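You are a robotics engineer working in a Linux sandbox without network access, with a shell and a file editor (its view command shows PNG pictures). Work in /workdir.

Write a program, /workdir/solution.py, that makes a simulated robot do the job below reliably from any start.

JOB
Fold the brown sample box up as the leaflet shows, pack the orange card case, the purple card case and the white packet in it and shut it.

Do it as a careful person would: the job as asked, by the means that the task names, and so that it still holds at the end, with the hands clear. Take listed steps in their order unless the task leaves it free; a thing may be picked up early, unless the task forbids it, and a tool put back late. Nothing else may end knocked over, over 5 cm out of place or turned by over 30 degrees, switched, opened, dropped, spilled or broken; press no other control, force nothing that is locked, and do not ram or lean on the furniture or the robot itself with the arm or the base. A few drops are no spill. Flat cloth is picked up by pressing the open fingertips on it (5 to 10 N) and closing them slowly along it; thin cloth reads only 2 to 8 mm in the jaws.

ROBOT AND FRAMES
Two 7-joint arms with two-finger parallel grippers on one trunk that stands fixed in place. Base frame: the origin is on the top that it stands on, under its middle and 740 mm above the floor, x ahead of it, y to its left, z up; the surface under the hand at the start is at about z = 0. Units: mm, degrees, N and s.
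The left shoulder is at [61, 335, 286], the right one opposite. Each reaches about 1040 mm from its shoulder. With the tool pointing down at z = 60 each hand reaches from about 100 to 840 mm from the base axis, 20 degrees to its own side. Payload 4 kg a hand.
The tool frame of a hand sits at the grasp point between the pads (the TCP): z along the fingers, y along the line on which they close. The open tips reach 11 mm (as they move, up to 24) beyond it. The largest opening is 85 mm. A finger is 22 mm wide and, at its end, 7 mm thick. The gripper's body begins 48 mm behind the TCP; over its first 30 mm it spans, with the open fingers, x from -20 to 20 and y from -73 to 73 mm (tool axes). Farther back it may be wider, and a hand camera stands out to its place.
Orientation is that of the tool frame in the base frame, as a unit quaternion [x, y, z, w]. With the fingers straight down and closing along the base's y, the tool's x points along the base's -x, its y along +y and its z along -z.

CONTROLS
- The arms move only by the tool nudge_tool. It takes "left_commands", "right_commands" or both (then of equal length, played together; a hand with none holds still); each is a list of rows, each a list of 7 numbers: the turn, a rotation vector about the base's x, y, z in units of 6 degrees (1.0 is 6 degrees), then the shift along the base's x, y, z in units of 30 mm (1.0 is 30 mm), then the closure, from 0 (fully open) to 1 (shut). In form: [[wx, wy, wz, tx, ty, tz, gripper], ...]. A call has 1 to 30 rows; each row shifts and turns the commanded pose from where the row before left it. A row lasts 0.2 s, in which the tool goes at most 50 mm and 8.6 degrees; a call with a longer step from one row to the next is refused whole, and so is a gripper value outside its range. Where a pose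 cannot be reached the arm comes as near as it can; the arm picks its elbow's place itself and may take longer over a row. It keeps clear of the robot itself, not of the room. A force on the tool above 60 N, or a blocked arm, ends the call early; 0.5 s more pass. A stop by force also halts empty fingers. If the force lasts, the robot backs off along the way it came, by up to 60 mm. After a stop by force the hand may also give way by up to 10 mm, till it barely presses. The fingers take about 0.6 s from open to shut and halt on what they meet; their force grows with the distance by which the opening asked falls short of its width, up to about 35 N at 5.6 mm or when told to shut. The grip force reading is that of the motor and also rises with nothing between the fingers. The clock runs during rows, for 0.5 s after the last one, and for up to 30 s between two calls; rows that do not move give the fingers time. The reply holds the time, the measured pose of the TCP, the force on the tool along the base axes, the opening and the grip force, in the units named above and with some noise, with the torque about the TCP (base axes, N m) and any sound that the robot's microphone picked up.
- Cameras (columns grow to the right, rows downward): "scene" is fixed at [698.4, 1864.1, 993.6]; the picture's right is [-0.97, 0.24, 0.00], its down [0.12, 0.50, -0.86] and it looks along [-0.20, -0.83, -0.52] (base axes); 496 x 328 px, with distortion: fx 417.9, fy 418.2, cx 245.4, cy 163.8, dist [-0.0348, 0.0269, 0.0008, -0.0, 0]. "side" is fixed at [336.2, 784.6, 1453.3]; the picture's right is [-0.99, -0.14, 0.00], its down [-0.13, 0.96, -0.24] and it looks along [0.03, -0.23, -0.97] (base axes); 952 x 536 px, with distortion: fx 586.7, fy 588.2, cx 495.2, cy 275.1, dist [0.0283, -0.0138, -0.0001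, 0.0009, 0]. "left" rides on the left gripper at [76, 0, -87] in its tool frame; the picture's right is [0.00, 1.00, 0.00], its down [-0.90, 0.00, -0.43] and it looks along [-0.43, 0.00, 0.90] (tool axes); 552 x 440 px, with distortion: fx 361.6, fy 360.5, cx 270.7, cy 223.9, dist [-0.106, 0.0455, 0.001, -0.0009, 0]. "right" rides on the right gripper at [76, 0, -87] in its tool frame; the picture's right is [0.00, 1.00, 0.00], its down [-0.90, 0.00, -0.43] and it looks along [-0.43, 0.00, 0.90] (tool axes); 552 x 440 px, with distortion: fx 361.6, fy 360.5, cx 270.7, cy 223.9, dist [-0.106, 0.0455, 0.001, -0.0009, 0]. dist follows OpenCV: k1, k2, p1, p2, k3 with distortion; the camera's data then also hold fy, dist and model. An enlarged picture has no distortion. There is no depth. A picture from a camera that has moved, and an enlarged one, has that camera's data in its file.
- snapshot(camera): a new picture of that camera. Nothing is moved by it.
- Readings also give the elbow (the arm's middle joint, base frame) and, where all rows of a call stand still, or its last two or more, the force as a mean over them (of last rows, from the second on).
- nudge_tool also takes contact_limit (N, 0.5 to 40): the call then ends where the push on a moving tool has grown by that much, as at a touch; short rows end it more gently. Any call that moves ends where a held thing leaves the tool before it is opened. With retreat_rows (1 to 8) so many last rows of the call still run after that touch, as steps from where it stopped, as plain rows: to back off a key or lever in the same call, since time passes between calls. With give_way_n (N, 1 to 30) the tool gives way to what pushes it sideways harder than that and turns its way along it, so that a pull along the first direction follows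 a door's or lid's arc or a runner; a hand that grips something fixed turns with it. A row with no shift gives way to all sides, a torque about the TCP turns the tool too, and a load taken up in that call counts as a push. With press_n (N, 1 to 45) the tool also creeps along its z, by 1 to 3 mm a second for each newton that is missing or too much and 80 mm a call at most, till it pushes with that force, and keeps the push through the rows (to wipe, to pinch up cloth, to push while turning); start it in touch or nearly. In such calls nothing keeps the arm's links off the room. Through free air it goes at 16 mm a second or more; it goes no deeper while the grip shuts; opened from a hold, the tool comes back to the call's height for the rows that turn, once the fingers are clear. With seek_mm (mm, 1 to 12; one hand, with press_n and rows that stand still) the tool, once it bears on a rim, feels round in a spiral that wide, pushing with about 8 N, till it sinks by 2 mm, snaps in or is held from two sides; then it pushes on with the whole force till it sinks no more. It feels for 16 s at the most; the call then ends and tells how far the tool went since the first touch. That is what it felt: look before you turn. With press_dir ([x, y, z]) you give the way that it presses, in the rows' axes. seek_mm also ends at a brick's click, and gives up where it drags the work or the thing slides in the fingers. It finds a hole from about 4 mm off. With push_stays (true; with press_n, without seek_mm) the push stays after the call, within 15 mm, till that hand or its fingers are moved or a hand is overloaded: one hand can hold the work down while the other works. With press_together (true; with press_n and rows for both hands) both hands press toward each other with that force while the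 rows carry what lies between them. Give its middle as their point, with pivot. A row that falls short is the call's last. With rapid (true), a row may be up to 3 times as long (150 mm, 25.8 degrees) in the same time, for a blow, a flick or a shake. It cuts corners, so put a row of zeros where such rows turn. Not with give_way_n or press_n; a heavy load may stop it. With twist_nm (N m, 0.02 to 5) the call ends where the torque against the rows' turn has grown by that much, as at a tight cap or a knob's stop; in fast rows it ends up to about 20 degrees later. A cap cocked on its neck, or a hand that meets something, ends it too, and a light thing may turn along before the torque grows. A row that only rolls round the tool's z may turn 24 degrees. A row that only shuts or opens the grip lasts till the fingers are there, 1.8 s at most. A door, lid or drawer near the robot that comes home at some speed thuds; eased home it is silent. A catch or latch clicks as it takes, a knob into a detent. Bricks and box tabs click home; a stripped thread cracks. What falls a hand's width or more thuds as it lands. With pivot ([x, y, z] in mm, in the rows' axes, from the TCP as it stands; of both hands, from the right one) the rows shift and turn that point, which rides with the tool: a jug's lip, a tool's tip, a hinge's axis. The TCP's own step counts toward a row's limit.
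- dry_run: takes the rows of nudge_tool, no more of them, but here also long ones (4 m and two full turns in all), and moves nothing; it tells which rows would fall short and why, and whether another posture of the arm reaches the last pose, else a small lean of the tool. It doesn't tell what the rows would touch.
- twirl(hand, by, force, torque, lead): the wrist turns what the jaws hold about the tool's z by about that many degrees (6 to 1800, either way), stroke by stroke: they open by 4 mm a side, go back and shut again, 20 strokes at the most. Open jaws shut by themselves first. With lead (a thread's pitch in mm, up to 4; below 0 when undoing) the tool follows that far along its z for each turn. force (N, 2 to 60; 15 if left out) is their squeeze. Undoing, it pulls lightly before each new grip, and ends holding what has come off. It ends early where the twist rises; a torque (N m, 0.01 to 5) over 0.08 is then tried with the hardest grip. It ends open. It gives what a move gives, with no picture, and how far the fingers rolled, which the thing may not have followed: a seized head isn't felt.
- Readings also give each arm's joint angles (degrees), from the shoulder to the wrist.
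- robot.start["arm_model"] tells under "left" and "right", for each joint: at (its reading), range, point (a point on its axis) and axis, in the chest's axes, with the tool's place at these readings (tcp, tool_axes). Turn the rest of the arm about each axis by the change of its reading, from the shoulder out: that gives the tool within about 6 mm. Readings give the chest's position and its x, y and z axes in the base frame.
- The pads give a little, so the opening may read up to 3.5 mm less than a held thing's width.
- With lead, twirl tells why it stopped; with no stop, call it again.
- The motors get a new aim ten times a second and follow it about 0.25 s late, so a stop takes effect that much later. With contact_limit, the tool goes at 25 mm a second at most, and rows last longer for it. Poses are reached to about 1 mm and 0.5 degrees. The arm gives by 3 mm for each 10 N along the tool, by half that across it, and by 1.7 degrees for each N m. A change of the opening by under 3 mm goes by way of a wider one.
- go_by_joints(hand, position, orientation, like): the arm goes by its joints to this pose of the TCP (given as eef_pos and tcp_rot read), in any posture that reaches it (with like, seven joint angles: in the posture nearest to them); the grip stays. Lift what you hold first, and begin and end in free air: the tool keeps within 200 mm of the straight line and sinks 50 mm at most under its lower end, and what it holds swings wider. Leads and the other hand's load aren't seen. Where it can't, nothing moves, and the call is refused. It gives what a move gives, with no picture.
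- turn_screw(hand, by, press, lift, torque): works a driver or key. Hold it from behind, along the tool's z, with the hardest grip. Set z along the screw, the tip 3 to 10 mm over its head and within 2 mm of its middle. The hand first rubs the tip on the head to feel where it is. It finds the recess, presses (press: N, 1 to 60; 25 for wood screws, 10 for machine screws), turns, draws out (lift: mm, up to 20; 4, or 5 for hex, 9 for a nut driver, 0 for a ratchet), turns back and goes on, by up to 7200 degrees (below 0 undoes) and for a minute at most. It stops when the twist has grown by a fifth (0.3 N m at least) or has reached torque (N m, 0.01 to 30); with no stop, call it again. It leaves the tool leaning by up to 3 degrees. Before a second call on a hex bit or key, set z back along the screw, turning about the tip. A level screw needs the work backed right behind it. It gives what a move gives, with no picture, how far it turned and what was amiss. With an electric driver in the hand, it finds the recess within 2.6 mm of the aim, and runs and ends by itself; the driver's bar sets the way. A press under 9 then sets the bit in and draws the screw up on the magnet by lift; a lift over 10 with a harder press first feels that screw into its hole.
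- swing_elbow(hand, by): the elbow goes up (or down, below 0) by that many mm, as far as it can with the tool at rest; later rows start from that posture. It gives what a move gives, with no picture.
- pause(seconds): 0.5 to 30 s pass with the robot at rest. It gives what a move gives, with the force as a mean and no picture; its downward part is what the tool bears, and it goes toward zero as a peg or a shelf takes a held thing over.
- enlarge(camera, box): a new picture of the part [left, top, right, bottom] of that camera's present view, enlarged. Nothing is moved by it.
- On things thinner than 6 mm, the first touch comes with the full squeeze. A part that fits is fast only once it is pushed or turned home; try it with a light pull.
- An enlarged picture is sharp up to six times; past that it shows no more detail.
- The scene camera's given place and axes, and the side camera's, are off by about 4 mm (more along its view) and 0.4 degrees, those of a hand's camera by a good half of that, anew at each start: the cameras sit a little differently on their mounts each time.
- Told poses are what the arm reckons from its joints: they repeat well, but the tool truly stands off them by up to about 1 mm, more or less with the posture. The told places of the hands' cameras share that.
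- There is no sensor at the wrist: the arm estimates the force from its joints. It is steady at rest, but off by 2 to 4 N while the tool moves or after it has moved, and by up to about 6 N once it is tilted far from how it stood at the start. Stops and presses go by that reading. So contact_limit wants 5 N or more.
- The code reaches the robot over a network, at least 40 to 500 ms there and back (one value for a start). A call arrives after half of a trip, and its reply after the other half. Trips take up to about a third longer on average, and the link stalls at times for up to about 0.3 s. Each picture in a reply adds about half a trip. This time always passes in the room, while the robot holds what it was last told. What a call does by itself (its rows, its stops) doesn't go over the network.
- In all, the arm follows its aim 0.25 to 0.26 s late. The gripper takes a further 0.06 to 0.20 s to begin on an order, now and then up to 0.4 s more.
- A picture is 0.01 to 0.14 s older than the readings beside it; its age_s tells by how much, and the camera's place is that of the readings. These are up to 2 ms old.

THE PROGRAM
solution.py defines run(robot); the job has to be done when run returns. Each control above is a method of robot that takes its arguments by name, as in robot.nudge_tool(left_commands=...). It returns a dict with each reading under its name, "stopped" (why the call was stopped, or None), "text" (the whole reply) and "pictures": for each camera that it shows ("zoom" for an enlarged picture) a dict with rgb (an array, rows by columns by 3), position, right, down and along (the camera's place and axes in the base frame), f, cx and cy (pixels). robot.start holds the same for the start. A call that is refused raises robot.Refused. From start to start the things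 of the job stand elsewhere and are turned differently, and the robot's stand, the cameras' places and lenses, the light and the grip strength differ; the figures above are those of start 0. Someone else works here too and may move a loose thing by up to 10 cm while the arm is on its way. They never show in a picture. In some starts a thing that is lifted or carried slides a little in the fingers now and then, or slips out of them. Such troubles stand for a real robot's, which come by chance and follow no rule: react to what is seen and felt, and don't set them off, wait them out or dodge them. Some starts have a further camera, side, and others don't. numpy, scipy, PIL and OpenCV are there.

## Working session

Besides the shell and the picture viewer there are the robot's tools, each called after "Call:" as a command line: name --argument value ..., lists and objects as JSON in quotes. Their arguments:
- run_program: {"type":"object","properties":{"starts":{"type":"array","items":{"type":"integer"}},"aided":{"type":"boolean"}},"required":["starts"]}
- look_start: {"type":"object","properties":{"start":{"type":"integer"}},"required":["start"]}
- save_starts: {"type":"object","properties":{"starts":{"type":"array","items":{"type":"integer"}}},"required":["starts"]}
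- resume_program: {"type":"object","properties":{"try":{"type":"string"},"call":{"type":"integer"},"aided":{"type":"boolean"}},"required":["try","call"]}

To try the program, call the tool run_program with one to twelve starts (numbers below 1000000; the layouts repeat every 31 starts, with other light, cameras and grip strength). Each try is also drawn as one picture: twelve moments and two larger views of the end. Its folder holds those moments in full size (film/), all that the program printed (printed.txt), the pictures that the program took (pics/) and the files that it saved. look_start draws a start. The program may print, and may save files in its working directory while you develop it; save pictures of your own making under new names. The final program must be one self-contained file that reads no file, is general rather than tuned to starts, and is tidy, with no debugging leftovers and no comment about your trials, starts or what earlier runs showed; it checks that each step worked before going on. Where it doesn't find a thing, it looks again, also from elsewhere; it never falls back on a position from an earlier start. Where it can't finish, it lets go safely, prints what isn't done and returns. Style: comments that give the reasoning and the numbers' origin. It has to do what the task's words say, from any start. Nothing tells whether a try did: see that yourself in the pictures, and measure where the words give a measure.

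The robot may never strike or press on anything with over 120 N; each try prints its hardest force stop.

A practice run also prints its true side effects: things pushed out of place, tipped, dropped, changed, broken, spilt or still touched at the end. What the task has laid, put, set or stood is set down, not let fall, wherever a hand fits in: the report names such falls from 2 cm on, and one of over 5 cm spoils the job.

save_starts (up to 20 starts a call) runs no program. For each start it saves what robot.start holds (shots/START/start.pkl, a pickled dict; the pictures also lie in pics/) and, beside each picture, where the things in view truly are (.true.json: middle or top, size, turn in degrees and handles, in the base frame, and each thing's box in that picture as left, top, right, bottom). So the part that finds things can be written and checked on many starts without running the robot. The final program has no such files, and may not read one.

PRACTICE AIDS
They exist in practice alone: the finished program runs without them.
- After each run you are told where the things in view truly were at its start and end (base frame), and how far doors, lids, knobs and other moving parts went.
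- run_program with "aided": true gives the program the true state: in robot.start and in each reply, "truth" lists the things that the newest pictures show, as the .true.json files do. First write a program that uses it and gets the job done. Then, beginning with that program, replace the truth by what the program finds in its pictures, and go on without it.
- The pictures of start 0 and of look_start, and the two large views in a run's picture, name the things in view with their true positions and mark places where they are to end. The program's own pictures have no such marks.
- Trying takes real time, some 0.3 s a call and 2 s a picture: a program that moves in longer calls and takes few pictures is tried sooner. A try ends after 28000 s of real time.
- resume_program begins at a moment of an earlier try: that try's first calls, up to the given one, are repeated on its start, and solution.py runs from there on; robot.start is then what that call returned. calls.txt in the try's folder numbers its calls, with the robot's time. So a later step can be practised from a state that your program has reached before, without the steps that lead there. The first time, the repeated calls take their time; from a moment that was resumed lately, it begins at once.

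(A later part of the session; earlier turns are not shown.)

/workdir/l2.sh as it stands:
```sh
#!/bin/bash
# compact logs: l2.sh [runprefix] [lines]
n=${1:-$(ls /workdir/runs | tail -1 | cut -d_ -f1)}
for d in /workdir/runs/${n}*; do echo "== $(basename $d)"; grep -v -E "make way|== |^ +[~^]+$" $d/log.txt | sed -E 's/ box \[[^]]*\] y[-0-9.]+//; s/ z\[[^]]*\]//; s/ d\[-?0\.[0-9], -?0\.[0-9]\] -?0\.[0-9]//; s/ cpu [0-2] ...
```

```bash
cd /workdir; ./l2.sh 078 22
```

```text
== 078_start0
[537] plan 24 right cam -45 hold [0, -69, 55];[551] look t=680 d[0.1, 3.4] 0.6 LW=86;[557] look t=685 ;[563] look t=689 held f[-1, -6, 19];[563] plan 22 right cam -45 hold [0, -69, 55]; TEXT 564 stopped in row 23 (right hand): the force on the tool passed its limit at 65 N (the readings are from after the stop); the commanded pose is now the measured one;[564] BACK OFF right stopped in row 23 (right hand): the force on the tool passed its limit at 65 N (the readings are from after the stop); the commanded pose is now the measured one at [8, 70, 142] f[-2, 3, 0];[570] look t=698 d[4.5, -4.9] -4.3 BW=88 LID=39;[577] look t=702 BW=15;[583] look t=706 held f[0, -5, 18];[583] plan 24 right cam -43 hold [0, -69, 55];[597] look t=737 d[0.3, 2.2] 0.2 ;cpu 31.232509488;Traceback (most recent call last):; File "solution.py", line 1982, in run; try: main(robot); File "solution.py", line 1999, in main; j.fold_up(); j.pack(); j.shut(); print('DONE'); File "solution.py", line 1633, in shut; raise Trouble("the lid would not stay shut");<run_path>.Trouble: the lid would not stay shut;;

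== 078_start1
 orange was [392.0, 355.0, 3.0] now [389.0, 351.0, 3.0] y153 tilt 0 z [3.0, 21.0];[460] look t=528 ;[465] look t=533 ;[467] -- carry purple by left s35 from [725, 400, 0] to [725, 400, 0] y45;[473] look t=540 ;[480] look t=545 ;[486] look t=552 ;[488] -- carry purple by left s13 from [725, 400, 0] to [277, 409, 3] y332;[494] look t=560 ; purple was [280.0, 413.0, 3.0] now [278.0, 408.0, 3.0] y-27 tilt 0 z [3.0, 21.0];[501] look t=566 ;[506] look t=571 ;[508] -- carry white packet by left s30 from [655, 610, 0] to [331, 376, 3] y152;[514] look t=579 ; white packet was [334.0, 374.0, 3.0] now [331.0, 376.0, 3.0] y153 tilt 0 z [3.0, 23.0];[521] look t=584 ;[527] look t=590 ;[533] look t=593 held f[-3, -5, 19];[533] plan 13 right cam -45 hold [0, -69, 56];[548] look t=628 WT=86 BW=87 LID=93 FL=85 LBE=89 RBE=89;DONE;cpu 24.758223409;

== 078_start12
[560] plan 15 left cam 45 hold [0, -69, 56];[574] look t=723 d[0.2, 1.8] -0.3 WT=86 IW=94;[581] look t=730 ;[587] look t=733 held f[-1, -3, 20];[587] plan 13 left cam 45 hold [0, -69, 56]; TEXT 588 stopped in row 23 (left hand): the force on the tool passed its limit at 65 N (the readings are from after the stop); the commanded pose is now the measured one;[588] BACK OFF left stopped in row 23 (left hand): the force on the tool passed its limit at 65 N (the readings are from after the stop); the commanded pose is now the measured one at [1, 79, 143] f[0, 1, 3];[594] look t=742 d[0.1, -3.9] 0.2 BW=88 LID=44;[600] look t=745 BW=10;[606] look t=748 held f[-2, -2, 21];[606] plan 15 left cam 45 hold [0, -69, 56];[620] look t=778 d[0.1, 1.4] 0.1 ;cpu 30.141201747;Traceback (most recent call last):; File "solution.py", line 1982, in run; try: main(robot); File "solution.py", line 1999, in main; j.fold_up(); j.pack(); j.shut();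 print('DONE'); File "solution.py", line 1633, in shut; raise Trouble("the lid would not stay shut");<run_path>.Trouble: the lid would not stay shut;;

== 078_start13
[400] look t=621 ;[406] look t=628 ;[408] -- carry white packet by right s16 from [200, -544, 0] to [492, -218, 3] y43;[415] look t=643 ; white packet was [495.0, -216.0, 3.0] now [492.0, -218.0, 3.0] y43 tilt 0 z [3.0, 23.0];[422] look t=652 ;cpu 28.771892067;Traceback (most recent call last):; File "solution.py", line 1982, in run; try: main(robot); File "solution.py", line 1999, in main; j.fold_up(); j.pack(); j.shut(); print('DONE'); File "solution.py", line 1629, in shut; self.perform(closing_duet(self.box.folds)); File "solution.py", line 1497, in perform; plan = self.prepare(stroke); File "solution.py", line 1956, in g; r=f(j,*a,**k); File "solution.py", line 1469, in prepare; raise Trouble(f"no room to fold the {stroke.name}");<run_path>.Trouble: no room to fold the lid;;

== 078_start14
[484] BACK OFF left stopped in row 23 (left hand): the force on the tool passed its limit at 64 N (the readings are from after the stop); the commanded pose is now the measured one at [-5, 73, 144] f[-1, -1, 3];[490] look t=741 d[-3.5, -2.8] 2.9 BW=88 LID=44;[497] look t=747 BW=13;[503] look t=752 held f[0, -4, 23];[503] plan 25 left cam -135 hold [0, -69, 55];[517] look t=784 d[-1.0, 3.4] 0.1 ;[523] look t=790 ;[529] look t=795 held f[2, -3, 22];[529] plan 24 left cam -135 hold [0, -69, 55]; TEXT 530 stopped in row 22 (left hand): the force on the tool passed its limit at 65 N (the readings are from after the stop); the commanded pose is now the measured one;[530] BACK OFF left stopped in row 22 (left hand): the force on the tool passed its limit at 65 N (the readings are from after the stop); the commanded pose is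 now the measured one at [-6, 76, 140] f[0, 1, 0];[536] look t=805 d[-4.0, -2.8] 3.5 BW=88 LID=46;cpu 29.167737252;Traceback (most recent call last):; File "solution.py", line 1982, in run; try: main(robot); File "solution.py", line 1999, in main; j.fold_up(); j.pack(); j.shut(); print('DONE'); File "solution.py", line 1633, in shut; raise Trouble("the lid would not stay shut");<run_path>.Trouble: the lid would not stay shut;;

== 078_start16
[398] look t=588 ;[404] look t=596 ;[406] -- carry white packet by right s30 from [234, -509, 0] to [498, -212, 3] y48;[412] look t=606 ; white packet was [501.0, -209.0, 3.0] now [498.0, -212.0, 3.0] y48 tilt 0 z [3.0, 23.0];[419] look t=614 ;cpu 21.936080782;Traceback (most recent call last):; File "solution.py", line 1982, in run; try: main(robot); File "solution.py", line 1999, in main; j.fold_up(); j.pack(); j.shut(); print('DONE'); File "solution.py", line 1629, in shut; self.perform(closing_duet(self.box.folds)); File "solution.py", line 1497, in perform; plan = self.prepare(stroke); File "solution.py", line 1956, in g; r=f(j,*a,**k); File "solution.py", line 1469, in prepare; raise Trouble(f"no room to fold the {stroke.name}");<run_path>.Trouble: no room to fold the lid;;

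== 078_start25
[526] plan 20 right cam -45 hold [0, -69, 56]; TEXT 527 stopped in row 23 (right hand): the force on the tool passed its limit at 63 N (the readings are from after the stop); the commanded pose is now the measured one;[527] BACK OFF right stopped in row 23 (right hand): the force on the tool passed its limit at 63 N (the readings are from after the stop); the commanded pose is now the measured one at [5, 57, 144] f[-4, -1, 2];[533] look t=732 d[3.8, -6.1] -3.2 BW=88 LID=44;[549] look t=746 BW=12;[555] look t=751 held f[-1, -7, 20];[555] plan 22 right cam -45 hold [0, -69, 55];[569] look t=782 d[-0.1, 3.4] 0.1 WT=84 IW=94;[584] look t=796 ;[590] look t=801 held f[-2, -8, 17];[590] plan 21 right cam -45 hold [0, -69, 55];[604] look t=834 d[2.1, -15.4] -2.1 LID=83;cpu 27.835773958;Traceback (most recent call last):; File "solution.py", line 1982, in run; try: main(robot); File "solution.py", line 1999, in main; j.fold_up(); j.pack(); j.shut(); print('DONE'); File "solution.py", line 1633, in shut; raise Trouble("the lid would not stay shut");<run_path>.Trouble: the lid would not stay shut;;

== 078_start3
 TEXT 399 the right forearm leant on something, up to 7 N;[404] look t=526 TILT12 FL=54 held f[-1, -10, 40];[411] look t=536 ;[413] -- carry orange by right s35 from [585, -229, 0] to [266, 57, 3] y-127;[420] look t=547 ;[427] look t=553 ;[432] look t=559 ;[434] -- carry purple by right s16 from [480, -334, 0] to [190, -43, 3] y53;[441] look t=571 ; purple was [186.0, -39.0, 3.0] now [189.0, -42.0, 3.0] y53 tilt 0 z [3.0, 21.0];[448] look t=577 ;[454] look t=584 ;[456] -- carry white packet by right s30 from [272, -491, 0] to [232, 5, 3] y-127;[462] look t=594 ; white packet was [235.0, 8.0, 3.0] now [232.0, 4.0, 3.0] y-128 tilt 0 z [3.0, 23.0];[469] look t=601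 ;[476] look t=609 ;[482] look t=613 held f[-1, -3, 21];[482] plan 26 left cam 90 hold [0, -69, 55];[497] look t=648 BW=87 LID=93 FL=86 LBE=89 RBE=89;DONE;cpu 24.255596433;

== 078_start6
[482] plan 20 right cam -45 hold [0, -69, 56];[496] look t=618 d[0.3, 3.9] 0.1 WT=86 IW=93 LID=42;[502] look t=622 ;[508] look t=626 held f[-1, -4, 17];[508] plan 19 right cam -45 hold [0, -69, 56]; TEXT 509 stopped in row 22 (right hand): the force on the tool passed its limit at 66 N (the readings are from after the stop); the commanded pose is now the measured one;[509] BACK OFF right stopped in row 22 (right hand): the force on the tool passed its limit at 66 N (the readings are from after the stop); the commanded pose is now the measured one at [5, 75, 138] f[0, 0, -1];[515] look t=634 d[3.2, -2.7] -3.0 BW=88;[522] look t=638 BW=13;[528] look t=641 held f[-1, -5, 16];[528] plan 20 right cam -45 hold [0, -69, 56];[542] look t=670 d[0.6, 3.1] 0.1 ;cpu 28.042385772;Traceback (most recent call last):; File "solution.py", line 1982, in run; try: main(robot); File "solution.py", line 1999, in main; j.fold_up(); j.pack(); j.shut(); print('DONE'); File "solution.py", line 1633, in shut; raise Trouble("the lid would not stay shut");<run_path>.Trouble: the lid would not stay shut;;

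== 078_start7
[551] look t=774 held f[1, -3, 21];[551] plan 19 left cam 180 hold [0, -69, 56]; TEXT 552 stopped in row 22 (left hand): the force on the tool passed its limit at 74 N (the readings are from after the stop); the commanded pose is now the measured one;[552] BACK OFF left stopped in row 22 (left hand): the force on the tool passed its limit at 74 N (the readings are from after the stop); the commanded pose is now the measured one at [-11, 60, 138] f[3, 0, 5];[558] look t=784 d[-6.2, -8.7] 3.3 BW=88 LID=69 FL=54;[558] -- slide to [355, -150] y77 by left at [-122, 0, 16];[565] look t=794 d[-9.1, -0.1] 1.3 BW=13 LID=44;[573] look t=802 d[0.7, 1.0] 0.3 ;[580] look t=814 ;[586] look t=818 held f[1, -2, 22];[586] plan 18 left cam -137 hold [0, -69, 56];[600] look t=849 d[-0.6, 4.0] -0.4 ;cpu 25.090069833;Traceback (most recent call last):; File "solution.py", line 1982, in run; try: main(robot); File "solution.py", line 1999, in main; j.fold_up(); j.pack(); j.shut(); print('DONE'); File "solution.py", line 1633, in shut; raise Trouble("the lid would not stay shut");<run_path>.Trouble: the lid would not stay shut;;
```

```bash
cd /workdir; cat src/f_strokes.py
```

```text
# ---------------------------------------------------------------- the folding strokes (box frame)

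def facing_pose(point, facing, axes, push=NO_PUSH):
    """The shut fingers, touching this point with the rim that looks along `facing`."""
    facing = unit(facing - axes[:, 2] * (axes[:, 2] @ facing))
    return Pose.of_tip(point - tip_extent(axes, facing) * facing, axes, push=push)


def linked(corners):
    """A path through (pose, mm per row) pairs."""
    way = [corners[0][0]]
    for pose, step in corners[1:]:
        way += between(way[-1], pose, step)
    return way


def lifting_way(hinge, away, length, torque, push, rest, axes, handed):
    """Raises a panel that lies flat. No finger gets under it, so one corner of the fingertips
    pushes on the cut edge and lifts it a few mm by friction while the tool rolls. That leaves the
    other corner below the edge; a small twist hands the edge over to that corner's flank, from
    which it cannot slip off. `torque` (N mm) is what the crease takes, `handed` is 1 or -1."""
    width = 2 * tip_extent(axes, np.cross(Z, away))
    overlap = 5.5
    roll, twist = np.degrees(np.arcsin(overlap / width)), np.degrees(np.arcsin(1.8 / width))
    handover = np.degrees(np.arcsin((overlap + 0.045 * length) / length))

    def at(angle, force, rolled, twisted, below):
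        radial, square = cos(angle) * away + sin(angle) * Z, cos(angle) * Z - sin(angle) * away
        tool = turn(handed * rolled * roll * away) @ turn(handed * twisted * twist * Z) @ axes
        corner = hinge + length * radial + CARD / 2 * (Z - square) + (tip_extent(tool, Z) - below) * Z
        bending = torque / length * np.interp(angle, (0, 15, 22, 45), (0, 1, 1, 0.65))
        return facing_pose(corner, -away, tool, bending * square - force * radial)

    if length * sin(rest) > 12:
        # The edge stands high enough for the flank to meet it at once.
        touch = at(min(rest, 90), 0, 0, 0, 9)
        beside = touch.shifted((12 + length / 15) * away)
        way = linked([(beside.lifted_to(max(HOVER, beside.tip[2] + 30)), 0), (beside, 25), (touch, 8)])
        return way + [at(angle, push * np.interp(angle, (18, 60), (1, 0)), 0, 0, 9) for angle in np.arange(90, rest, -6)[::-1]]

    # The fingers bear lightly on the table till the push has built up, or they would ride over the edge.
    # So they would with more than about 13 N on the corner; the full push comes after the handover.
    gentle = 10.5
    pushing = at(0, gentle, 0, 1, 0)
    beside = pushing.shifted(7 * away)
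    way = linked([(beside.lifted_to(HOVER), 0), (beside.lifted_to(12), 32), (beside.pushing(-3 * Z), 5), (pushing.pushing(-2 * away - 3 * Z), 3),
                  (pushing.pushing(pushing.push - 3 * Z), 3), (pushing, 2)])
    way += [at(handover * t, gentle, t, 1, overlap * t) for t in (0.25, 0.5, 0.75, 1)]
    way += [at(handover, gentle, 1, twisted, overlap) for twisted in (1, 0.3, -0.3, -1)] + [at(handover, push, 1, -1, overlap)]
    for angle in np.linspace(handover, 90, 13 + int(length / 20))[1:]:
        fading = np.interp(angle, (25, 65), (1, 0))
        way.append(at(angle, push * np.interp(angle, (18, 60), (1, 0)), fading, -fading, np.interp(angle, (42, 90), (overlap, overlap + 1.5))))
    return way


def overfolding_way(hinge, away, radius, end, force, axes, presses):
    """Presses a standing panel on inward to `end` degrees and lets it come back, so many times."""
    def at(angle, push):
        outward = sin(angle) * away - cos(angle) * Z
        face = hinge + CARD / 2 * (Z + outward) + radius * (cos(angle) * away + sin(angle) * Z)
        return facing_pose(face, -away, axes, -push * outward)

    way = [at(angle, force) for angle in np.linspace(98, end, round((end - 90) / 8))]
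    way = (way + [way[-1]] * 2 + [at(angle, 0) for angle in np.arange(end - 20, 60, -20)] + [at(84, 0)]) * presses
    return way[:-1] + between(way[-2], way[-2].shifted(6 * away).lifted_to(HOVER), 30)


def square_tools(away):
    """Upright tools that meet an edge with a flat face of the fingers, for either way of rolling."""
    return [(downward(bearing(away) + quarter), handed) for quarter in (0, 90, 180, 270) for handed in (1, -1)]


def flap_ways(hinge, away, length, torque, push, rest, end, force, presses=1):
    return [lifting_way(hinge, away, length, torque, push, rest, axes, handed)
            + overfolding_way(hinge, away, length - 7, end, force, axes, presses)
            for axes, handed in square_tools(away)]


def braced(press, away):
    """The holding hand's push. The table grips with 0.42 of it; leaning on the box with a quarter
    of it, against the other hand's push to come, makes that 0.67."""
    return press * (0.25 * away - Z)


def side_stroke(side, folds):
    """A crease springs back to about 0.63 * (furthest angle - 20 degrees), and a little less far with
    each press. The ears, bent back by the floor, stop a side near 150 degrees; three presses leave
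    it nearly upright, as the roll needs it. Past upright an ear would catch in a slot,
    so from there the side is pushed back from within."""
    s, name = SIDES[side], side + " side"
    hinge, rest = np.array([s * HALF_X, 0, 0]), folds[name]
    if rest > 90:
        away, ways = -s * X, flap_ways(hinge, -s * X, WALL, 100, 5, 180 - rest, 98, 2)
    else:
        away, ways = s * X, flap_ways(hinge, s * X, WALL, 220, 12, rest, 165, 8, 3 if rest < 70 else 1)
    holds = [(s * x, y, CARD) for x in (-55, -20, 15) for y in (-25, 0, 25)]
    return Stroke(name, folds, ways, holds, braced(28, away), [{name: 90}, {name: 137}],
                  {name: 85, side + " front ear": -33, side + " back ear": -33}, {name: 80}, most=92)


def ear_stroke(side, end, folds):
    """The fingers sweep round the ear's crease, which leans with the side, to 160 degrees."""
    s, e = SIDES[side], {"front": -1, "back": 1}[end]
    name = f"{side} {end} ear"
    lean = folds[side + " side"]
    height = 16.0

    def way(axes):
        def at(angle):
            box = Box(0, 0, 0, {side + " side": lean, name: angle})
            low, top = box.on_panel(name, [(s * 125, e * (EAR_Y + 34)), (s * 164.7, e * (EAR_Y + 34))], 0)
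            low = low + (top - low) * np.clip((height - low[2]) / (top[2] - low[2]), 0, 1)
            outward = unit(-box.placing(name)[0][:, 2] * (1, 1, 0))
            touched = max(low, top, key=lambda point: point @ outward)
            return facing_pose(touched * (1, 1, 0) + height * Z, -outward, axes)

        first = min(folds[name], 30)
        beside = at(first).shifted(s * 14 * X)
        path = linked([(beside.lifted_to(HOVER), 0), (beside, 25), (beside, 8), (at(first), 8)])
        path += [at(angle) for angle in np.arange(160, first, -10)[::-1]] + [at(160)] * 2 + [at(angle) for angle in (135, 110, 85, 65)]
        return path + between(path[-1], path[-1].lifted_to(HOVER), 30)

    holds = [(s * x, -e * y, CARD) for x in (-70, -35, 0) for y in (-25, 0, 25)]
    holds += [(x, y, CARD) for x in (-60, 0, 60) for y in (95, 160)]
    return Stroke(name, folds, [way(downward(camera)) for camera in range(0, 360, 45)], holds, -28 * Z, [{name: 90}],
                  {name: 80, side + " side": lean - 8 * (end == "front")}, {name: 64})


def on_inner_wall(x, wall, top, inner, radius):
    """A point of the inner wall's outer face, `radius` from its crease, and the outward normal there."""
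    box = Box(0, 0, 0, {"front wall": wall, "wall top": top, "inner wall": inner})
    return box.on_panel("inner wall", (x, FRONT_CREASE - TOP - radius), 0), -box.placing("inner wall")[0][:, 2]


def kinking_way(x, axes):
    """Pushes the upright panel on. The sides stop the front wall near 98 degrees, so the wall
    top's crease yields. Going further would jam the panel on the ears; the hand leaves instead."""
    way = []
    for folds in ((83, 12, 11), (89, 12, 11), (95, 13, 12), (98, 19, 13), (98, 26, 14), (98, 34, 14), (98, 42, 14), (98, 50, 14)):
        face, outward = on_inner_wall(x, *folds, 35)
        way.append(facing_pose(face, Y, axes, -9 * outward))
    last = way[-1].shifted(0 * Z)
    return way + linked([(way[-1], 0), (last.shifted(14 * Z - 5 * Y), 8), (last.shifted(32 * Z - 35 * Y), 12), (last.shifted(55 * Z - 65 * Y), 20)])


def front_wall_stroke(folds):
    """Front wall, wall top and inner wall go up as one panel, by the edge between the tabs."""
    rest = folds["front wall"] + (folds["wall top"] + folds["inner wall"]) / 2
    ways = [lifting_way(np.array([x, -HALF_Y, 0]), -Y, WALL + TOP + INNER, 400, 13, rest, axes, handed) + kinking_way(x, axes)
            for x in (-25, 0, 25) for axes, handed in square_tools(-Y) if abs(axes[1, 1]) > 0.5]
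    holds = [(x, y, CARD) for x in (-70, -35, 0, 35, 70) for y in (15, 35)]
    return Stroke("front wall", folds, ways, holds, braced(33, -Y), [{"front wall": 90}], {"front wall": 52, "wall top": 20}, {"front wall": 44, "wall top": 10})


def rolling_way(wall, roll, camera):
    """The fingertips' end face carries the inner wall's edge over, with the front wall kept near
    70 degrees, till the panel lies level on the ears. Pressed down there, it tips over their top
    edge and draws the front wall up. It is pushed home against them, and a press on the wall top
    clicks the tabs into their slots."""
    def at(tip, push, lean):
        return Pose.of_tip(np.array(tip, float), downward(camera, lean * Y), push=push)

    def on_edge(wall, slope, push, lean):
        top = min(slope - wall - 10, 95)
        return at(on_inner_wall(0, wall, top, slope - wall - top, INNER + np.interp(slope, (120, 170), (0.5, 5.5)))[0], push, lean)

    first = wall + roll
    if first < 205:
        touch = on_edge(wall, first, NO_PUSH, np.interp(first, (110, 190), (-12, 15)))
        way = linked([(touch.shifted(25 * Z), 0), (touch.shifted(4 * Z), 12), (touch.pushing((0, 2, -11)), 4)])
        for slope in np.arange(178, first + 4, -8)[::-1]:
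            way.append(on_edge(np.interp(slope, (min(first + 15, 149), 150, 178), (wall, 72, 70)), slope,
                               (0, np.interp(slope, (90, 150, 180), (5, 2, -2)), np.interp(slope, (90, 140), (-11, -8))),
                               np.interp(slope, (110, 190), (-12, 15))))
    else:
        way = linked([(at((0, -32, HOVER), NO_PUSH, 15), 0), (at((0, -32, 52), NO_PUSH, 15), 12)])
    # Places of the fingertips (y, z), forces (y, z) and lean as the panel gives way.
    for y, z, outward, down, lean in ((-32, 47, 3, 10, 15), (-33, 42, 4, 16, 15), (-35, 36, 8, 19, 15), (-38, 29, 10, 12, 15),
                                      (-42, 20, 9, 4, 15), (-42, 5, 8, 5, 5)):
        way += between(way[-1], at((0, y, z), (0, -outward, -down), lean), 3.5)
    # The tabs scrape hard over the floor. So the panel is pushed at its very edge, and borne
    # upward till the tabs are over their slots.
    home = at((0, -54, 4.5), (0, -23, 5), 5)
    clear = at((0, -35, 16), NO_PUSH, 8)
    top = at((0, -67, WALL + CARD), NO_PUSH, 0)
    pressed = top.pushing(-28 * Z)
    return way + linked([(way[-1], 0), (home, 3.5), (home, 1), (home, 1), (home.pushing(-2 * Z), 4), (clear, 8),
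                         (clear.lifted_to(66), 20), (top.shifted(18 * Z), 20), (top.shifted(2 * Z), 8), (pressed, 4), (pressed, 1),
                         (top.shifted(2 * Z), 7), (top.lifted_to(HOVER + 10), 20)])[1:]


def roll_stroke(folds):
    """The hold lies in line with the outward push, so that the box cannot turn about it."""
    ways = [rolling_way(folds["front wall"], folds["wall top"] + folds["inner wall"], camera) for camera in (90, -90)]
    holds = [(0, y, CARD) for y in (55, 95, 140, 185)]
    squared = dict.fromkeys(("front wall", "wall top", "inner wall", "left side", "right side", "left front ear", "right front ear"), 90)
    return Stroke("inner wall", folds, ways, holds, (0, 12, -40), [{"front wall": 90}], squared, {"front wall": 80}, clicks=2)


def back_wall_stroke(folds):
    """Lifting the long lid would bend the wrong crease. So the back wall is pinned instead and the
    tray tipped up by a side: that breaks the wall's crease and leaves the lid's end off the table."""
    def tipped(pose, angle):
        hinge = np.array([0, HALF_Y, CARD / 2])
        return Pose.of_tip(hinge + turn(-angle * X) @ (pose.tip - hinge), turn(-angle * X) @ pose.axes)

    ways = []
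    for s, camera, lean in itertools.product((-1, 1), (90, -90), (-30, -15)):
        grip = Pose.of_tip(np.array([s * HALF_X, -5, 20.0]), downward(camera, lean * Y))
        wide = grip.opened(30)
        arc = [tipped(grip, angle) for angle in np.arange(0, 55, 6)]
        ways.append(linked([(wide.lifted_to(HOVER), 0), (wide, 20)]) + [grip] * 4 + arc + arc[::-1] + [wide] * 3
                    + between(wide, wide.lifted_to(HOVER), 25))
    return Stroke("back wall", folds, ways, [(x, 102, CARD) for x in (-45, 0, 45)], -30 * Z, [{}],
                  {"back wall": 9, "lid": 5}, {"back wall": 5, "lid": 2})


def wing_stroke(side, folds):
    """Pressed nearly flat on the lid, a wing comes to rest upright, as it must to pass inside the side."""
    s, name = SIDES[side], side + " lid wing"
    ways = flap_ways(np.array([s * LID_X, 197, 0]), s * X, FLAP, 200, 13, folds[name], 177, 5)
    holds = [(s * x, y, CARD) for x in (-55, -20, 15) for y in (170, 195, 220)]
    return Stroke(name, folds, ways, holds, braced(32, s * X), [{name: 90}], {name: 89}, {name: 85})


def flap_stroke(folds):
    """The box has no catch: the flap's spring against the inner wall is what keeps the lid down.
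    So it is bent no further than tucking it in takes, and comes to rest near 50 degrees."""
    ways = flap_ways(np.array([0, FLAP_CREASE, 0]), Y, FLAP, 330, 17, folds["lid flap"], 106, 8.25)
    holds = [(x, y, CARD) for x in (-15, 0, 15) for y in (132, 150)]
    return Stroke("lid flap", folds, ways, holds, braced(36, Y), [{"lid flap": 90}], {"lid flap": 51}, {"lid flap": 38})


def behind_lid(wall, lid, axes):
    """The fingers pushing the lid on: with their flank on its end while it leans back over them,
    then with their rim on its outer face, ever nearer to the crease to leave the flap free."""
    box = Box(0, 0, 0, {"back wall": wall, "lid": lid})
    upright = bearing(-axes[1:, 2])
    radius = np.interp(wall + lid, (upright, 110, 150), (LID - 12, 85, 70))
    end, spot = box.on_panel("lid", [(0, FLAP_CREASE + 1), (0, LID_CREASE + radius)], 0)
    point = end + min(13, end[2] - 8) * axes[:, 2] if wall + lid < upright else spot
    return facing_pose(point, -Y, axes, 220 / radius * box.placing("lid")[0][:, 2])


TUCK = 105


def lowered(folds):
    """The lid's angle at which the flap is taken in hand; it is lower already on a second try."""
    return np.clip(folds["lid"], 63, 70)


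def raising_legs(folds, camera, lean):
    """One hand's part in shutting the box: it raises the back wall, brings the lid over, and then
    pins it beside its crease. It presses lightly while the flap is bent against the lid's spring,
    and then hard enough to take that spring away."""
    wall, lid = folds["back wall"], folds["lid"]
    axes = downward(camera, lean * Y)
    touch = behind_lid(wall, lid, axes).pushing(NO_PUSH)
    beside = touch.shifted(32 * Y)          # beyond the flap, which overhangs the lid's end
    bent = max(lid, 15)
    rising = linked([(beside.lifted_to(max(HOVER, beside.tip[2]) + 25), 0), (beside, 25), (touch, 8)])
    rising += [behind_lid(angle, np.interp(angle, (wall, wall + 12), (lid, bent)), axes) for angle in np.arange(90, wall, -5.5)[::-1]]
    rising += [behind_lid(90, angle, axes) for angle in np.arange(57, bent, -5)[::-1]]
    low = lowered(folds)
    over = behind_lid(90, low, axes)
    pin = facing_pose(Box(0, 0, 0, {"back wall": 90, "lid": low}).on_panel("lid", (0, LID_CREASE + 10), 0), -Y, downward(camera))
    pinning = linked([(over, 0), (over.shifted(8 * Z + 5 * Y), 5), (pin.shifted(14 * Z + 3 * Y), 14), (pin.shifted(3 * Z), 5), (pin.pushing(-8 * Z), 4)])
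    leaving = linked([(pin, 0), (pin.shifted(6 * Z), 4), (pin.shifted(50 * Z + 70 * Y), 25)])
    return [rising, [behind_lid(90, low - 3, axes), over], pinning, between(pinning[-1], pin.pushing(-24 * Z), 4), leaving]


def tucking_legs(folds, camera, lean):
    """The other hand's part: it pins the front wall, leaning out from under the flap, and stays till
    the lid is so low that the box cannot shoot away. Then it tucks the flap in and presses the lid flush."""
    def on_flap(lid, flap, force):
        """Pushed on its face, a flap that is little bent slips away and the lid goes down instead.
        So the fingers' end first pushes on its edge, nearly in line with the lid."""
        box = Box(0, 0, 0, {"back wall": 90, "lid": lid, "lid flap": flap})
        slope = lid + flap - 90
        leaning = np.interp(slope, (48, 76), (lean, 15))
        axes, push = downward(camera, -leaning * Y), -force * box.placing("lid")[0][:, 1]
        edge, face = box.on_panel("lid flap", [(0, FLAP_CREASE + FLAP), (0, FLAP_CREASE + FLAP - TIP_X)], 0)
        return Pose.of_tip(edge, axes, push=push) if slope < leaning else facing_pose(face, Y, axes, push)

    hold = pressing_pose(np.array([0, -69, WALL + CARD]), downward(camera, -lean * Y))
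    low, rest = lowered(folds), min(folds["lid flap"], 75)
    waiting = on_flap(low - 6, rest, 0).shifted(16 * Z - 20 * Y)
    off = linked([(hold, 0), (hold.shifted(4 * Z), 5), (hold.shifted(6 * Z - 55 * Y), 15), (waiting, 25)])
    touching = linked([(waiting, 0), (on_flap(low, rest, 0).shifted(8 * Z - 8 * Y), 12), (on_flap(low + 0.5, rest + 4, 2), 4)])
    # The flap's edge clears the inner wall from 97 degrees on, as it comes level with the wall top.
    bending = [on_flap(np.interp(flap, (60, TUCK), (low, max(low, 66))), flap, 5) for flap in np.arange(TUCK, rest + 6, -7)[::-1]]
    tucks = [on_flap(lid, flap, 5) for lid, flap in ((70, TUCK), (72, TUCK), (74, TUCK), (77, TUCK - 2))]
    free = tucks[-1].shifted(-13 * Y)
    lid = pressing_pose(np.array([0, -47, WALL + CARD + 0.5]), free.axes)
    tucking = linked([(bending[-1], 0), *((pose, 4) for pose in tucks), (free, 3), (free.shifted(45 * Z), 15),
                      (lid.shifted(47 * Z), 15), (lid.shifted(32 * Z), 10), (lid.shifted(15 * Z), 4)])
    flush, top = (pressing_pose(np.array([0, y, WALL + CARD + 0.5]), downward(camera)) for y in (-47, -68))
    pressing = linked([(tucking[-1], 0), (flush, 3), (flush, 1), (flush.shifted(9 * Z), 5), (top.shifted(9 * Z), 12), (top.shifted(2 * Z), 5)])
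    pressing += linked([(pressing[-1], 0), (top.pushing(-24 * Z), 4), (top.shifted(3 * Z), 6), (top.shifted(50 * Z), 20)])
    return [[hold], off, touching, bending, tucking, pressing]


def closing_duet(folds):
    return Duet("lid", [raising_legs(folds, camera, lean) for lean in (20, 5) for camera in range(0, 360, 45)],
                [tucking_legs(folds, camera, 42) for camera in (45, 90, 135, -45, -90, -135)],
                -30 * Z, {"back wall": 90, "lid": 57})


# The leaflet's steps up to the packing.
STEPS = ([functools.partial(side_stroke, side) for side in SIDES]
         + [functools.partial(ear_stroke, side, "front") for side in SIDES] + [front_wall_stroke, roll_stroke]
         + [functools.partial(ear_stroke, side, "back") for side in SIDES] + [back_wall_stroke]
         + [functools.partial(wing_stroke, side) for side in SIDES] + [flap_stroke])
SHUT = {"back wall": 88, "lid": 92, "lid flap": 87}
```

```bash
cd /workdir; cat src/g_work.py
```

```text
# ---------------------------------------------------------------- doing the folds

TRIES = 4                        # at any one step


def moved(before, after, lever=150.0):
    """How far a thing has moved, at a point that far from its middle."""
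    return np.linalg.norm(after.origin - before.origin) + lever * math.radians(abs(wrap(after.yaw - before.yaw)))


class Job:
    def __init__(self, robot):
        self.hands = Hands(robot)
        self.room = Room()
        self.box = None
        self.items = {}
        self.itinerary, self.step = None, 0
        self.held = None         # (hand, pose of touch) while a hand pins the box

    def cloud(self, without=None):
        """The card and the items as balls."""
        box = self.box.lid_down() if self.held and self.box.local(self.held[1].tip)[1] > HALF_Y else self.box
        return np.vstack([as_balls(box.cloud())] + [item.balls() for item in self.others(without)])

    def limber(self):
        """Shuts the jaws and rolls each wrist toward the middle of its range, on the spot."""
        for hand in HANDS:
            now = to_polar(hand, self.hands.aim[hand])
            rolled = np.array([*now[:3], np.clip(now[3], -60, 60), *now[4:]])
            self.hands.follow(hand, [Pose(*pose) for pose in zip(*from_polar(hand, np.linspace(now, rolled, 16)))])

    def way_to(self, hand, goal, then=(), other=None, load=None):
        """A route to the goal, or None. The other arm must also be clear of the poses that follow `then`."""
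        other = self.hands.shape(OTHER[hand]) if other is None else other
        if gaps(shape_of(hand, [goal, *then])[0], other).min() < LEAST_APART:
            return None
        return route(hand, self.hands.aim[hand], goal, self.room, self.cloud(), other, load)

    def travel(self, hand, goal, then=(), load=None):
        """Takes a hand to the goal, after the other one has made way if need be."""
        stop = None
        for _ in range(TRIES):
            way = None if stop else self.way_to(hand, goal, then, load=load)
            if way is None and self.make_way(OTHER[hand], hand, goal, then, load):
                way = self.way_to(hand, goal, then, load=load)
            if way is None:
                # This hand may itself be what keeps the other one from leaving.
                if load is None and self.make_way(hand, OTHER[hand], self.hands.aim[OTHER[hand]], (), None):
                    continue
                break
            stop = self.hands.traverse(hand, way, self.room)
            if not stop or load is not None and "left the tool" in stop:
                return
            self.hands.call("swing_elbow", hand=hand, by=250)
        raise Trouble(f"no clear way for the {hand} hand")

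    def make_way(self, hand, mover, goal, then, load):
        """Takes this hand to the nearest place from which the other one can get to its goal. Returns whether it could."""
        if self.held and self.held[0] == hand:
            self.let_go()
        now = to_polar(hand, self.hands.aim[hand])
        places = np.array([(radius, SIDES[hand] * inward, height, roll, 0, 0) for radius in (260, 330, 430, 530) for inward in range(-120, 76, 15)
                           for height in (150, 280, 400) for roll in (-60, 0, 60)], float)
        tcp, axes = from_polar(hand, places)
        balls, slack = arm_shape(hand, tcp, axes)
        wanted = np.vstack([self.hands.shape(mover), *shape_of(mover, [goal, *then])[0]])
        apart = gaps(balls, wanted)
        free = np.min([slack, self.room.gaps(balls), apart + 15, gaps(balls[:, :GRIPPER], self.cloud())], axis=0) > 25
        cost = polar_rows(now, places) - np.minimum(apart, 200) / 30 - np.minimum(apart, 65) / 4
        nearest = sorted(np.flatnonzero(free), key=lambda i: cost[i])
        for i in nearest[:8] + nearest[8::len(nearest) // 12 + 1]:
            if self.way_to(mover, goal, then, balls[i], load):
                way = self.way_to(hand, Pose(tcp[i], axes[i], self.hands.aim[hand].gap))
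                if way and not self.hands.traverse(hand, way, self.room):
                    return True
        return False

    def above(self, touch):
        """Where a hand waits before it pins the box. A lid that stands off the table comes down on an arc."""
        if self.box.local(touch.tip)[1] > HALF_Y and self.box.folds["back wall"] > 6:
            return touch.shifted(self.box.axes @ (0, -12, HOVER + 10))
        return touch.lifted_to(HOVER)

    def holds(self, hand, touch):
        """Whether this hand pins the box about there already."""
        return bool(self.held and self.held[0] == hand and np.linalg.norm(self.held[1].tcp - touch.tcp) < 8
                    and np.linalg.norm(turn_vector(self.held[1].axes @ touch.axes.T)) < 12)

    def pin(self, hand, touch, push):
        """Presses the box to the table with the shut fingers, and sets the force right by its reading."""
        hands = self.hands
        if self.holds(hand, touch):
            touch = self.held[1]
            stop = hands.go(hand, touch.pushing(push), 5)
        else:
            self.held = hand, touch
            stop = hands.follow(hand, linked([(hands.aim[hand], 0), (self.above(touch), 25), (touch.shifted(6 * Z), 25),
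                                              (touch.pushing(push * Z / 2), 6), (touch.pushing(push), 6)])[1:])
        excess = hands.force(hand) + push
        if not stop and np.linalg.norm(excess) > 6:
            stop = hands.go(hand, touch.pushing(push + np.clip(0.8 * excess, -12, 12)), 5)
        if stop:
            self.let_go()

    def let_go(self):
        if self.held:
            hand, touch = self.held
            self.held = None
            self.hands.follow(hand, linked([(self.hands.aim[hand], 0), (touch.shifted(4 * Z), 6), (self.above(touch), 25)])[1:])

    def prepare(self, stroke):
        """Gets both hands ready for a stroke: one pins the box, the other
        waits at the start of its path. The box is looked at just before it is pinned, since it may
        have been moved meanwhile, and again once it is fast."""
        for _ in range(2 * TRIES):
            self.settle(stroke)
            planned, plan = self.box, stroke.share(self.box, self.room, self.held)
            if plan.worker is None:
                raise Trouble(f"no room to fold the {stroke.name}")
            holder, touch = OTHER[plan.worker], plan.hold.placed(planned)
            keys = [pose.placed(planned) for pose in key_poses(plan.legs[0])]
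            hands = shape_of(plan.worker, keys + [touch])[0][:, :GRIPPER]
            blocking = [item for item in self.loose() if gaps(hands, item.balls()).min() < 12 or in_the_way(item, [planned], 6)]
            if blocking:
                if not self.clear_away(blocking[0].name, [planned]):
                    raise Trouble(f"the {blocking[0].name} could not be set aside")
                continue
            if not self.holds(holder, touch):
                self.let_go()
                self.travel(holder, self.above(touch), [touch])
            self.travel(plan.worker, keys[0])
            if not self.held:
                if np.linalg.norm(self.hands.aim[holder].tcp - self.above(touch).tcp) > 5:
                    self.travel(holder, self.above(touch), [touch])
                self.look()
                if moved(planned, self.box) > 15:
                    continue
                touch = plan.hold.placed(self.box)
            self.pin(holder, touch, self.box.axes @ stroke.push)
            self.look()
            if self.held and moved(planned, self.box) < 25:
                return plan
        raise Trouble(f"the box would not stay put for the {stroke.name}")

    def perform(self, stroke, higher=0.0):
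        """Does a stroke; returns why it was cut short, or None."""
        plan = self.prepare(stroke)
        box = Frame(*self.box.origin[:2], self.box.yaw, higher)
        for hand, leg in zip(itertools.cycle((plan.worker, OTHER[plan.worker])), plan.legs):
            if hand != plan.worker:
                self.held = None
            stop = self.hands.follow(hand, [pose.placed(box) for pose in leg])
            if stop:
                self.back_off(hand)
                return stop
        return None

    def back_off(self, hand):
        """After a stop: the hand goes up along its fingers, and the hold, which a stop ends, is given up."""
        pose = self.hands.aim[hand]
        free = pose.shifted(-15 * pose.axes[:, 2]).opened(pose.gap)
        self.hands.follow(hand, linked([(pose, 0), (free, 5), (free.shifted(25 * Z).lifted_to(HOVER + 25), 15)])[1:])
        if self.held:
            self.hands.resume(self.held[0])
            self.let_go()

    def fold_up(self):
        """The leaflet's steps up to the open box. The side with more room goes first."""
        side, _ = first_move(self.box, self.room, [step(self.box.folds) for step in STEPS[:2]])
        steps = [STEPS[side], STEPS[1 - side], *STEPS[2:]]
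        giver = min(HANDS, key=lambda hand: sum(np.linalg.norm(item.origin - SHOULDER[hand]) ** 2 for item in self.items.values()))
        self.itinerary = Itinerary(self.room, steps, giver)
        for self.step in range(self.step, len(steps)):
            # The card is 3 mm thick and the hand's height is known to 1 mm, so further tries vary it.
            # Folds are seen to a few degrees only, so each asks a little less than the one before.
            for tries, higher in enumerate((0.0, -1.0, 1.0, 0.0, 3.0)):
                stroke = steps[self.step](self.box.folds)
                self.perform(stroke, higher)
                self.look(stroke.leaves)
                if stroke.done(self.box.folds, self.hands.clicks, 1.5 * tries):
                    break
            else:
                raise Trouble(f"the {stroke.name} would not fold")
        self.step = len(steps)

    def loose(self):
        """The items that are not in the box."""
        return [item for item in self.items.values() if not packed(item, self.box)]

    def approach(self, plan):
        """Takes the open hand over the item; returns False where this carry has no way."""
        if not plan.has_way(self.hands.aim[plan.hand], self.room, self.cloud(plan.item.name)):
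            return False
        try:
            self.travel(plan.hand, plan.wide(plan.item).lifted_to(HOVER), [plan.grip.placed(item) for item in (plan.item, plan.target)])
        except Trouble:
            return False
        return True

    def carry(self, carries):
        """One try at the first of these carries that has a way. Returns it, or None if none has."""
        self.let_go()
        plan = next(filter(self.approach, itertools.islice(carries, 12)), None)
        if plan is None:
            return None
        hands, hand, grip, name, box = self.hands, plan.hand, plan.grip, plan.item.name, self.box
        self.look()
        if moved(plan.item, self.items[name], 50) > 20:
            return plan
        item = self.items[name]
        wide = plan.wide(item)
        stop = hands.follow(hand, linked([(hands.aim[hand], 0), (wide.lifted_to(35), 25), (wide, 9), (wide, 9)])[1:])
        stop = stop or hands.follow(hand, [wide.opened(0)] * 4)
        try:
            if not stop and abs(hands.measured(hand).gap - grip.gap) < 6:
                self.bring(plan, self.items.pop(name), box)
        finally:
            free = hands.aim[hand].opened(min(FULL_GAP, grip.gap + (9 if plan.boxed else 16)))
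            hands.follow(hand, [free] * 3)
            hands.go(hand, free.lifted_to(HOVER + 20), 20)
        self.look()
        return plan

    def bring(self, plan, item, box):
        """Takes the gripped item to its target, which goes with the box if it lies in it. Whatever
        happens on the way, the item is lowered till it stands."""
        hands, hand, grip, target = self.hands, plan.hand, plan.grip, plan.target
        try:
            hands.go(hand, plan.over(item), 10)
            if self.gripping(hand, grip):
                self.travel(hand, plan.over(target), [grip.placed(target)], plan.load())
            if self.gripping(hand, grip):
                self.look()
                if plan.boxed:
                    target = Item(item.name, *self.box.point(box.local(target.origin))[:2], target.yaw + self.box.yaw - box.yaw, CARD)
                give = grip.placed(target).opened(0)
                hands.follow(hand, linked([(hands.aim[hand], 0), (give.lifted_to(hands.aim[hand].tip[2]), 20),
                                           (give.shifted(8 * Z), 12), (give, 3)])[1:])
        finally:
            below = hands.measured(hand)
            if self.gripping(hand, grip) and below.tcp[2] > grip.tcp[2] + CARD + 5:
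                hands.go(hand, hands.aim[hand].shifted((grip.tcp[2] - below.tcp[2]) * Z), 5, contact_limit=8)
            self.items[item.name] = Item(item.name, *below.tcp[:2], bearing((below.axes @ grip.axes.T)[:, 0]), target.origin[2])

    def gripping(self, hand, grip):
        return abs(self.hands.measured(hand).gap - grip.gap) < 8

    def others(self, name):
        return [item for item in self.items.values() if item.name != name]

    def clear_away(self, name, boxes, later=(), suits=None):
        """Sets an item down clear of the box in all these places. Returns whether it could."""
        for _ in range(2 * TRIES):
            plan = self.carry(filter(suits, parking_carries(self.items[name], self.room, boxes, later, self.others(name))))
            if plan is None:
                break
            if np.linalg.norm(self.items[name].origin - plan.target.origin) < 25:
                return True
        return False

    def pack(self):
        """Where no hand reaches both an item and the box, the item is passed on by way of the table."""
        def carries(item):
            return packing_carries(item, self.box, self.others(item.name), self.room)

        for _ in range(4 * TRIES):
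            if not self.loose():
                self.items = {}          # they go with the box now
                return
            self.settle(self.itinerary.agenda[-1][0])
            item = min(self.loose(), key=lambda item: list(SIZES).index(item.name))
            if not (self.carry(carries(item)) or self.clear_away(
                    item.name, [self.box], suits=lambda plan: any(onward.score > ENOUGH for onward in carries(plan.target)))):
                break
        raise Trouble(f"the {item.name} could not be packed")

    def shut(self):
        for _ in range(TRIES):
            self.perform(closing_duet(self.box.folds))
            self.look(SHUT)
            if all(abs(self.box.folds[name] - angle) < 12 for name, angle in SHUT.items()):
                return
        raise Trouble("the lid would not stay shut")

    def settle(self, stroke):
        """Slides the box to a better place, if the stroke lacks room here. Items make way for it,
        if possible for all its later moves too; where one cannot, the box goes elsewhere."""
        fixed = []
        for _ in range(2 * TRIES):
            if not wall_grips(self.box):
                slides = [slide for slide in first_move(self.box, self.room, [stroke], fixed)[1:] if slide]
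            elif stroke.share(self.box, self.room, least=ENOUGH, enough=ENOUGH).score > ENOUGH and well_placed(self.box, self.room, -10):
                return
            else:
                slides = self.itinerary.slides(self.box, self.step, fixed)
            if not slides or moved(self.box, slides[0].target) < 3:
                return
            blocking = [item for item in self.loose() if slides[0].sweeps(item)]
            if blocking and not self.clear_away(blocking[0].name, slides[0].places, sum((slide.places for slide in slides[1:]), [])):
                fixed.append(blocking[0])
            if not blocking:
                self.slide(slides[0])

    def slide(self, slide):
        planned, target, hand, grip = self.box, slide.target, slide.hand, slide.grip
        self.let_go()
        pinching = bool(wall_grips(planned))

        def ready(box):
            """The jaws open round the side, which may lean outward; or the fingertips just over the floor."""
            pose = grip.placed(box)
            return pose.opened(56).shifted(8 * np.sign(grip.tcp[0]) * box.axes[:, 0]) if pinching else pose.shifted(5 * Z)

        self.travel(hand, ready(planned).lifted_to(HOVER), [grip.placed(place) for place in slide.places])
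        self.look()
        if moved(planned, self.box) > 20 or any(in_the_way(item, slide.places, 0) for item in self.loose()):
            return
        count = math.ceil(max(np.linalg.norm(target.origin - planned.origin) / 14, abs(wrap(target.yaw - planned.yaw)) / 3))
        start, inside = self.box, [item for item in self.items.values() if packed(item, self.box)]
        way = [grip.placed(place) for place in sliding(start, target if pinching else target.at(*target.origin[:2], start.yaw), slide.bow, count)]
        if not pinching:
            way = [b.pushing(12 * (0.42 * unit(b.tcp - a.tcp) - Z)) for a, b in zip(way[:1] + way, way)]
        hands = self.hands
        stop = hands.follow(hand, linked([(hands.aim[hand], 0), (ready(start), 20), (way[0], 2)])[1:] + [way[0]] * 2)
        stop = stop or hands.follow(hand, way + way[-1:])
        turned = hands.aim[hand].axes @ grip.axes.T
        self.box = start.at(*(hands.aim[hand].tcp - turned @ grip.tcp)[:2], bearing(turned[:, 0]))
        for item in inside:
            self.items[item.name] = Item(item.name, *self.box.point(start.local(item.origin))[:2], item.yaw + self.box.yaw - start.yaw, CARD)
        hands.go(hand, ready(self.box), 2)
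        hands.go(hand, ready(self.box).lifted_to(HOVER), 20)
        self.look()

    def withdraw(self):
        """Lets go of everything and lifts the hands clear."""
        self.let_go()
        for hand in HANDS:
            way = self.way_to(hand, self.hands.aim[hand].lifted_to(HOVER + 60))
            if way:
                self.hands.traverse(hand, way, self.room)
```

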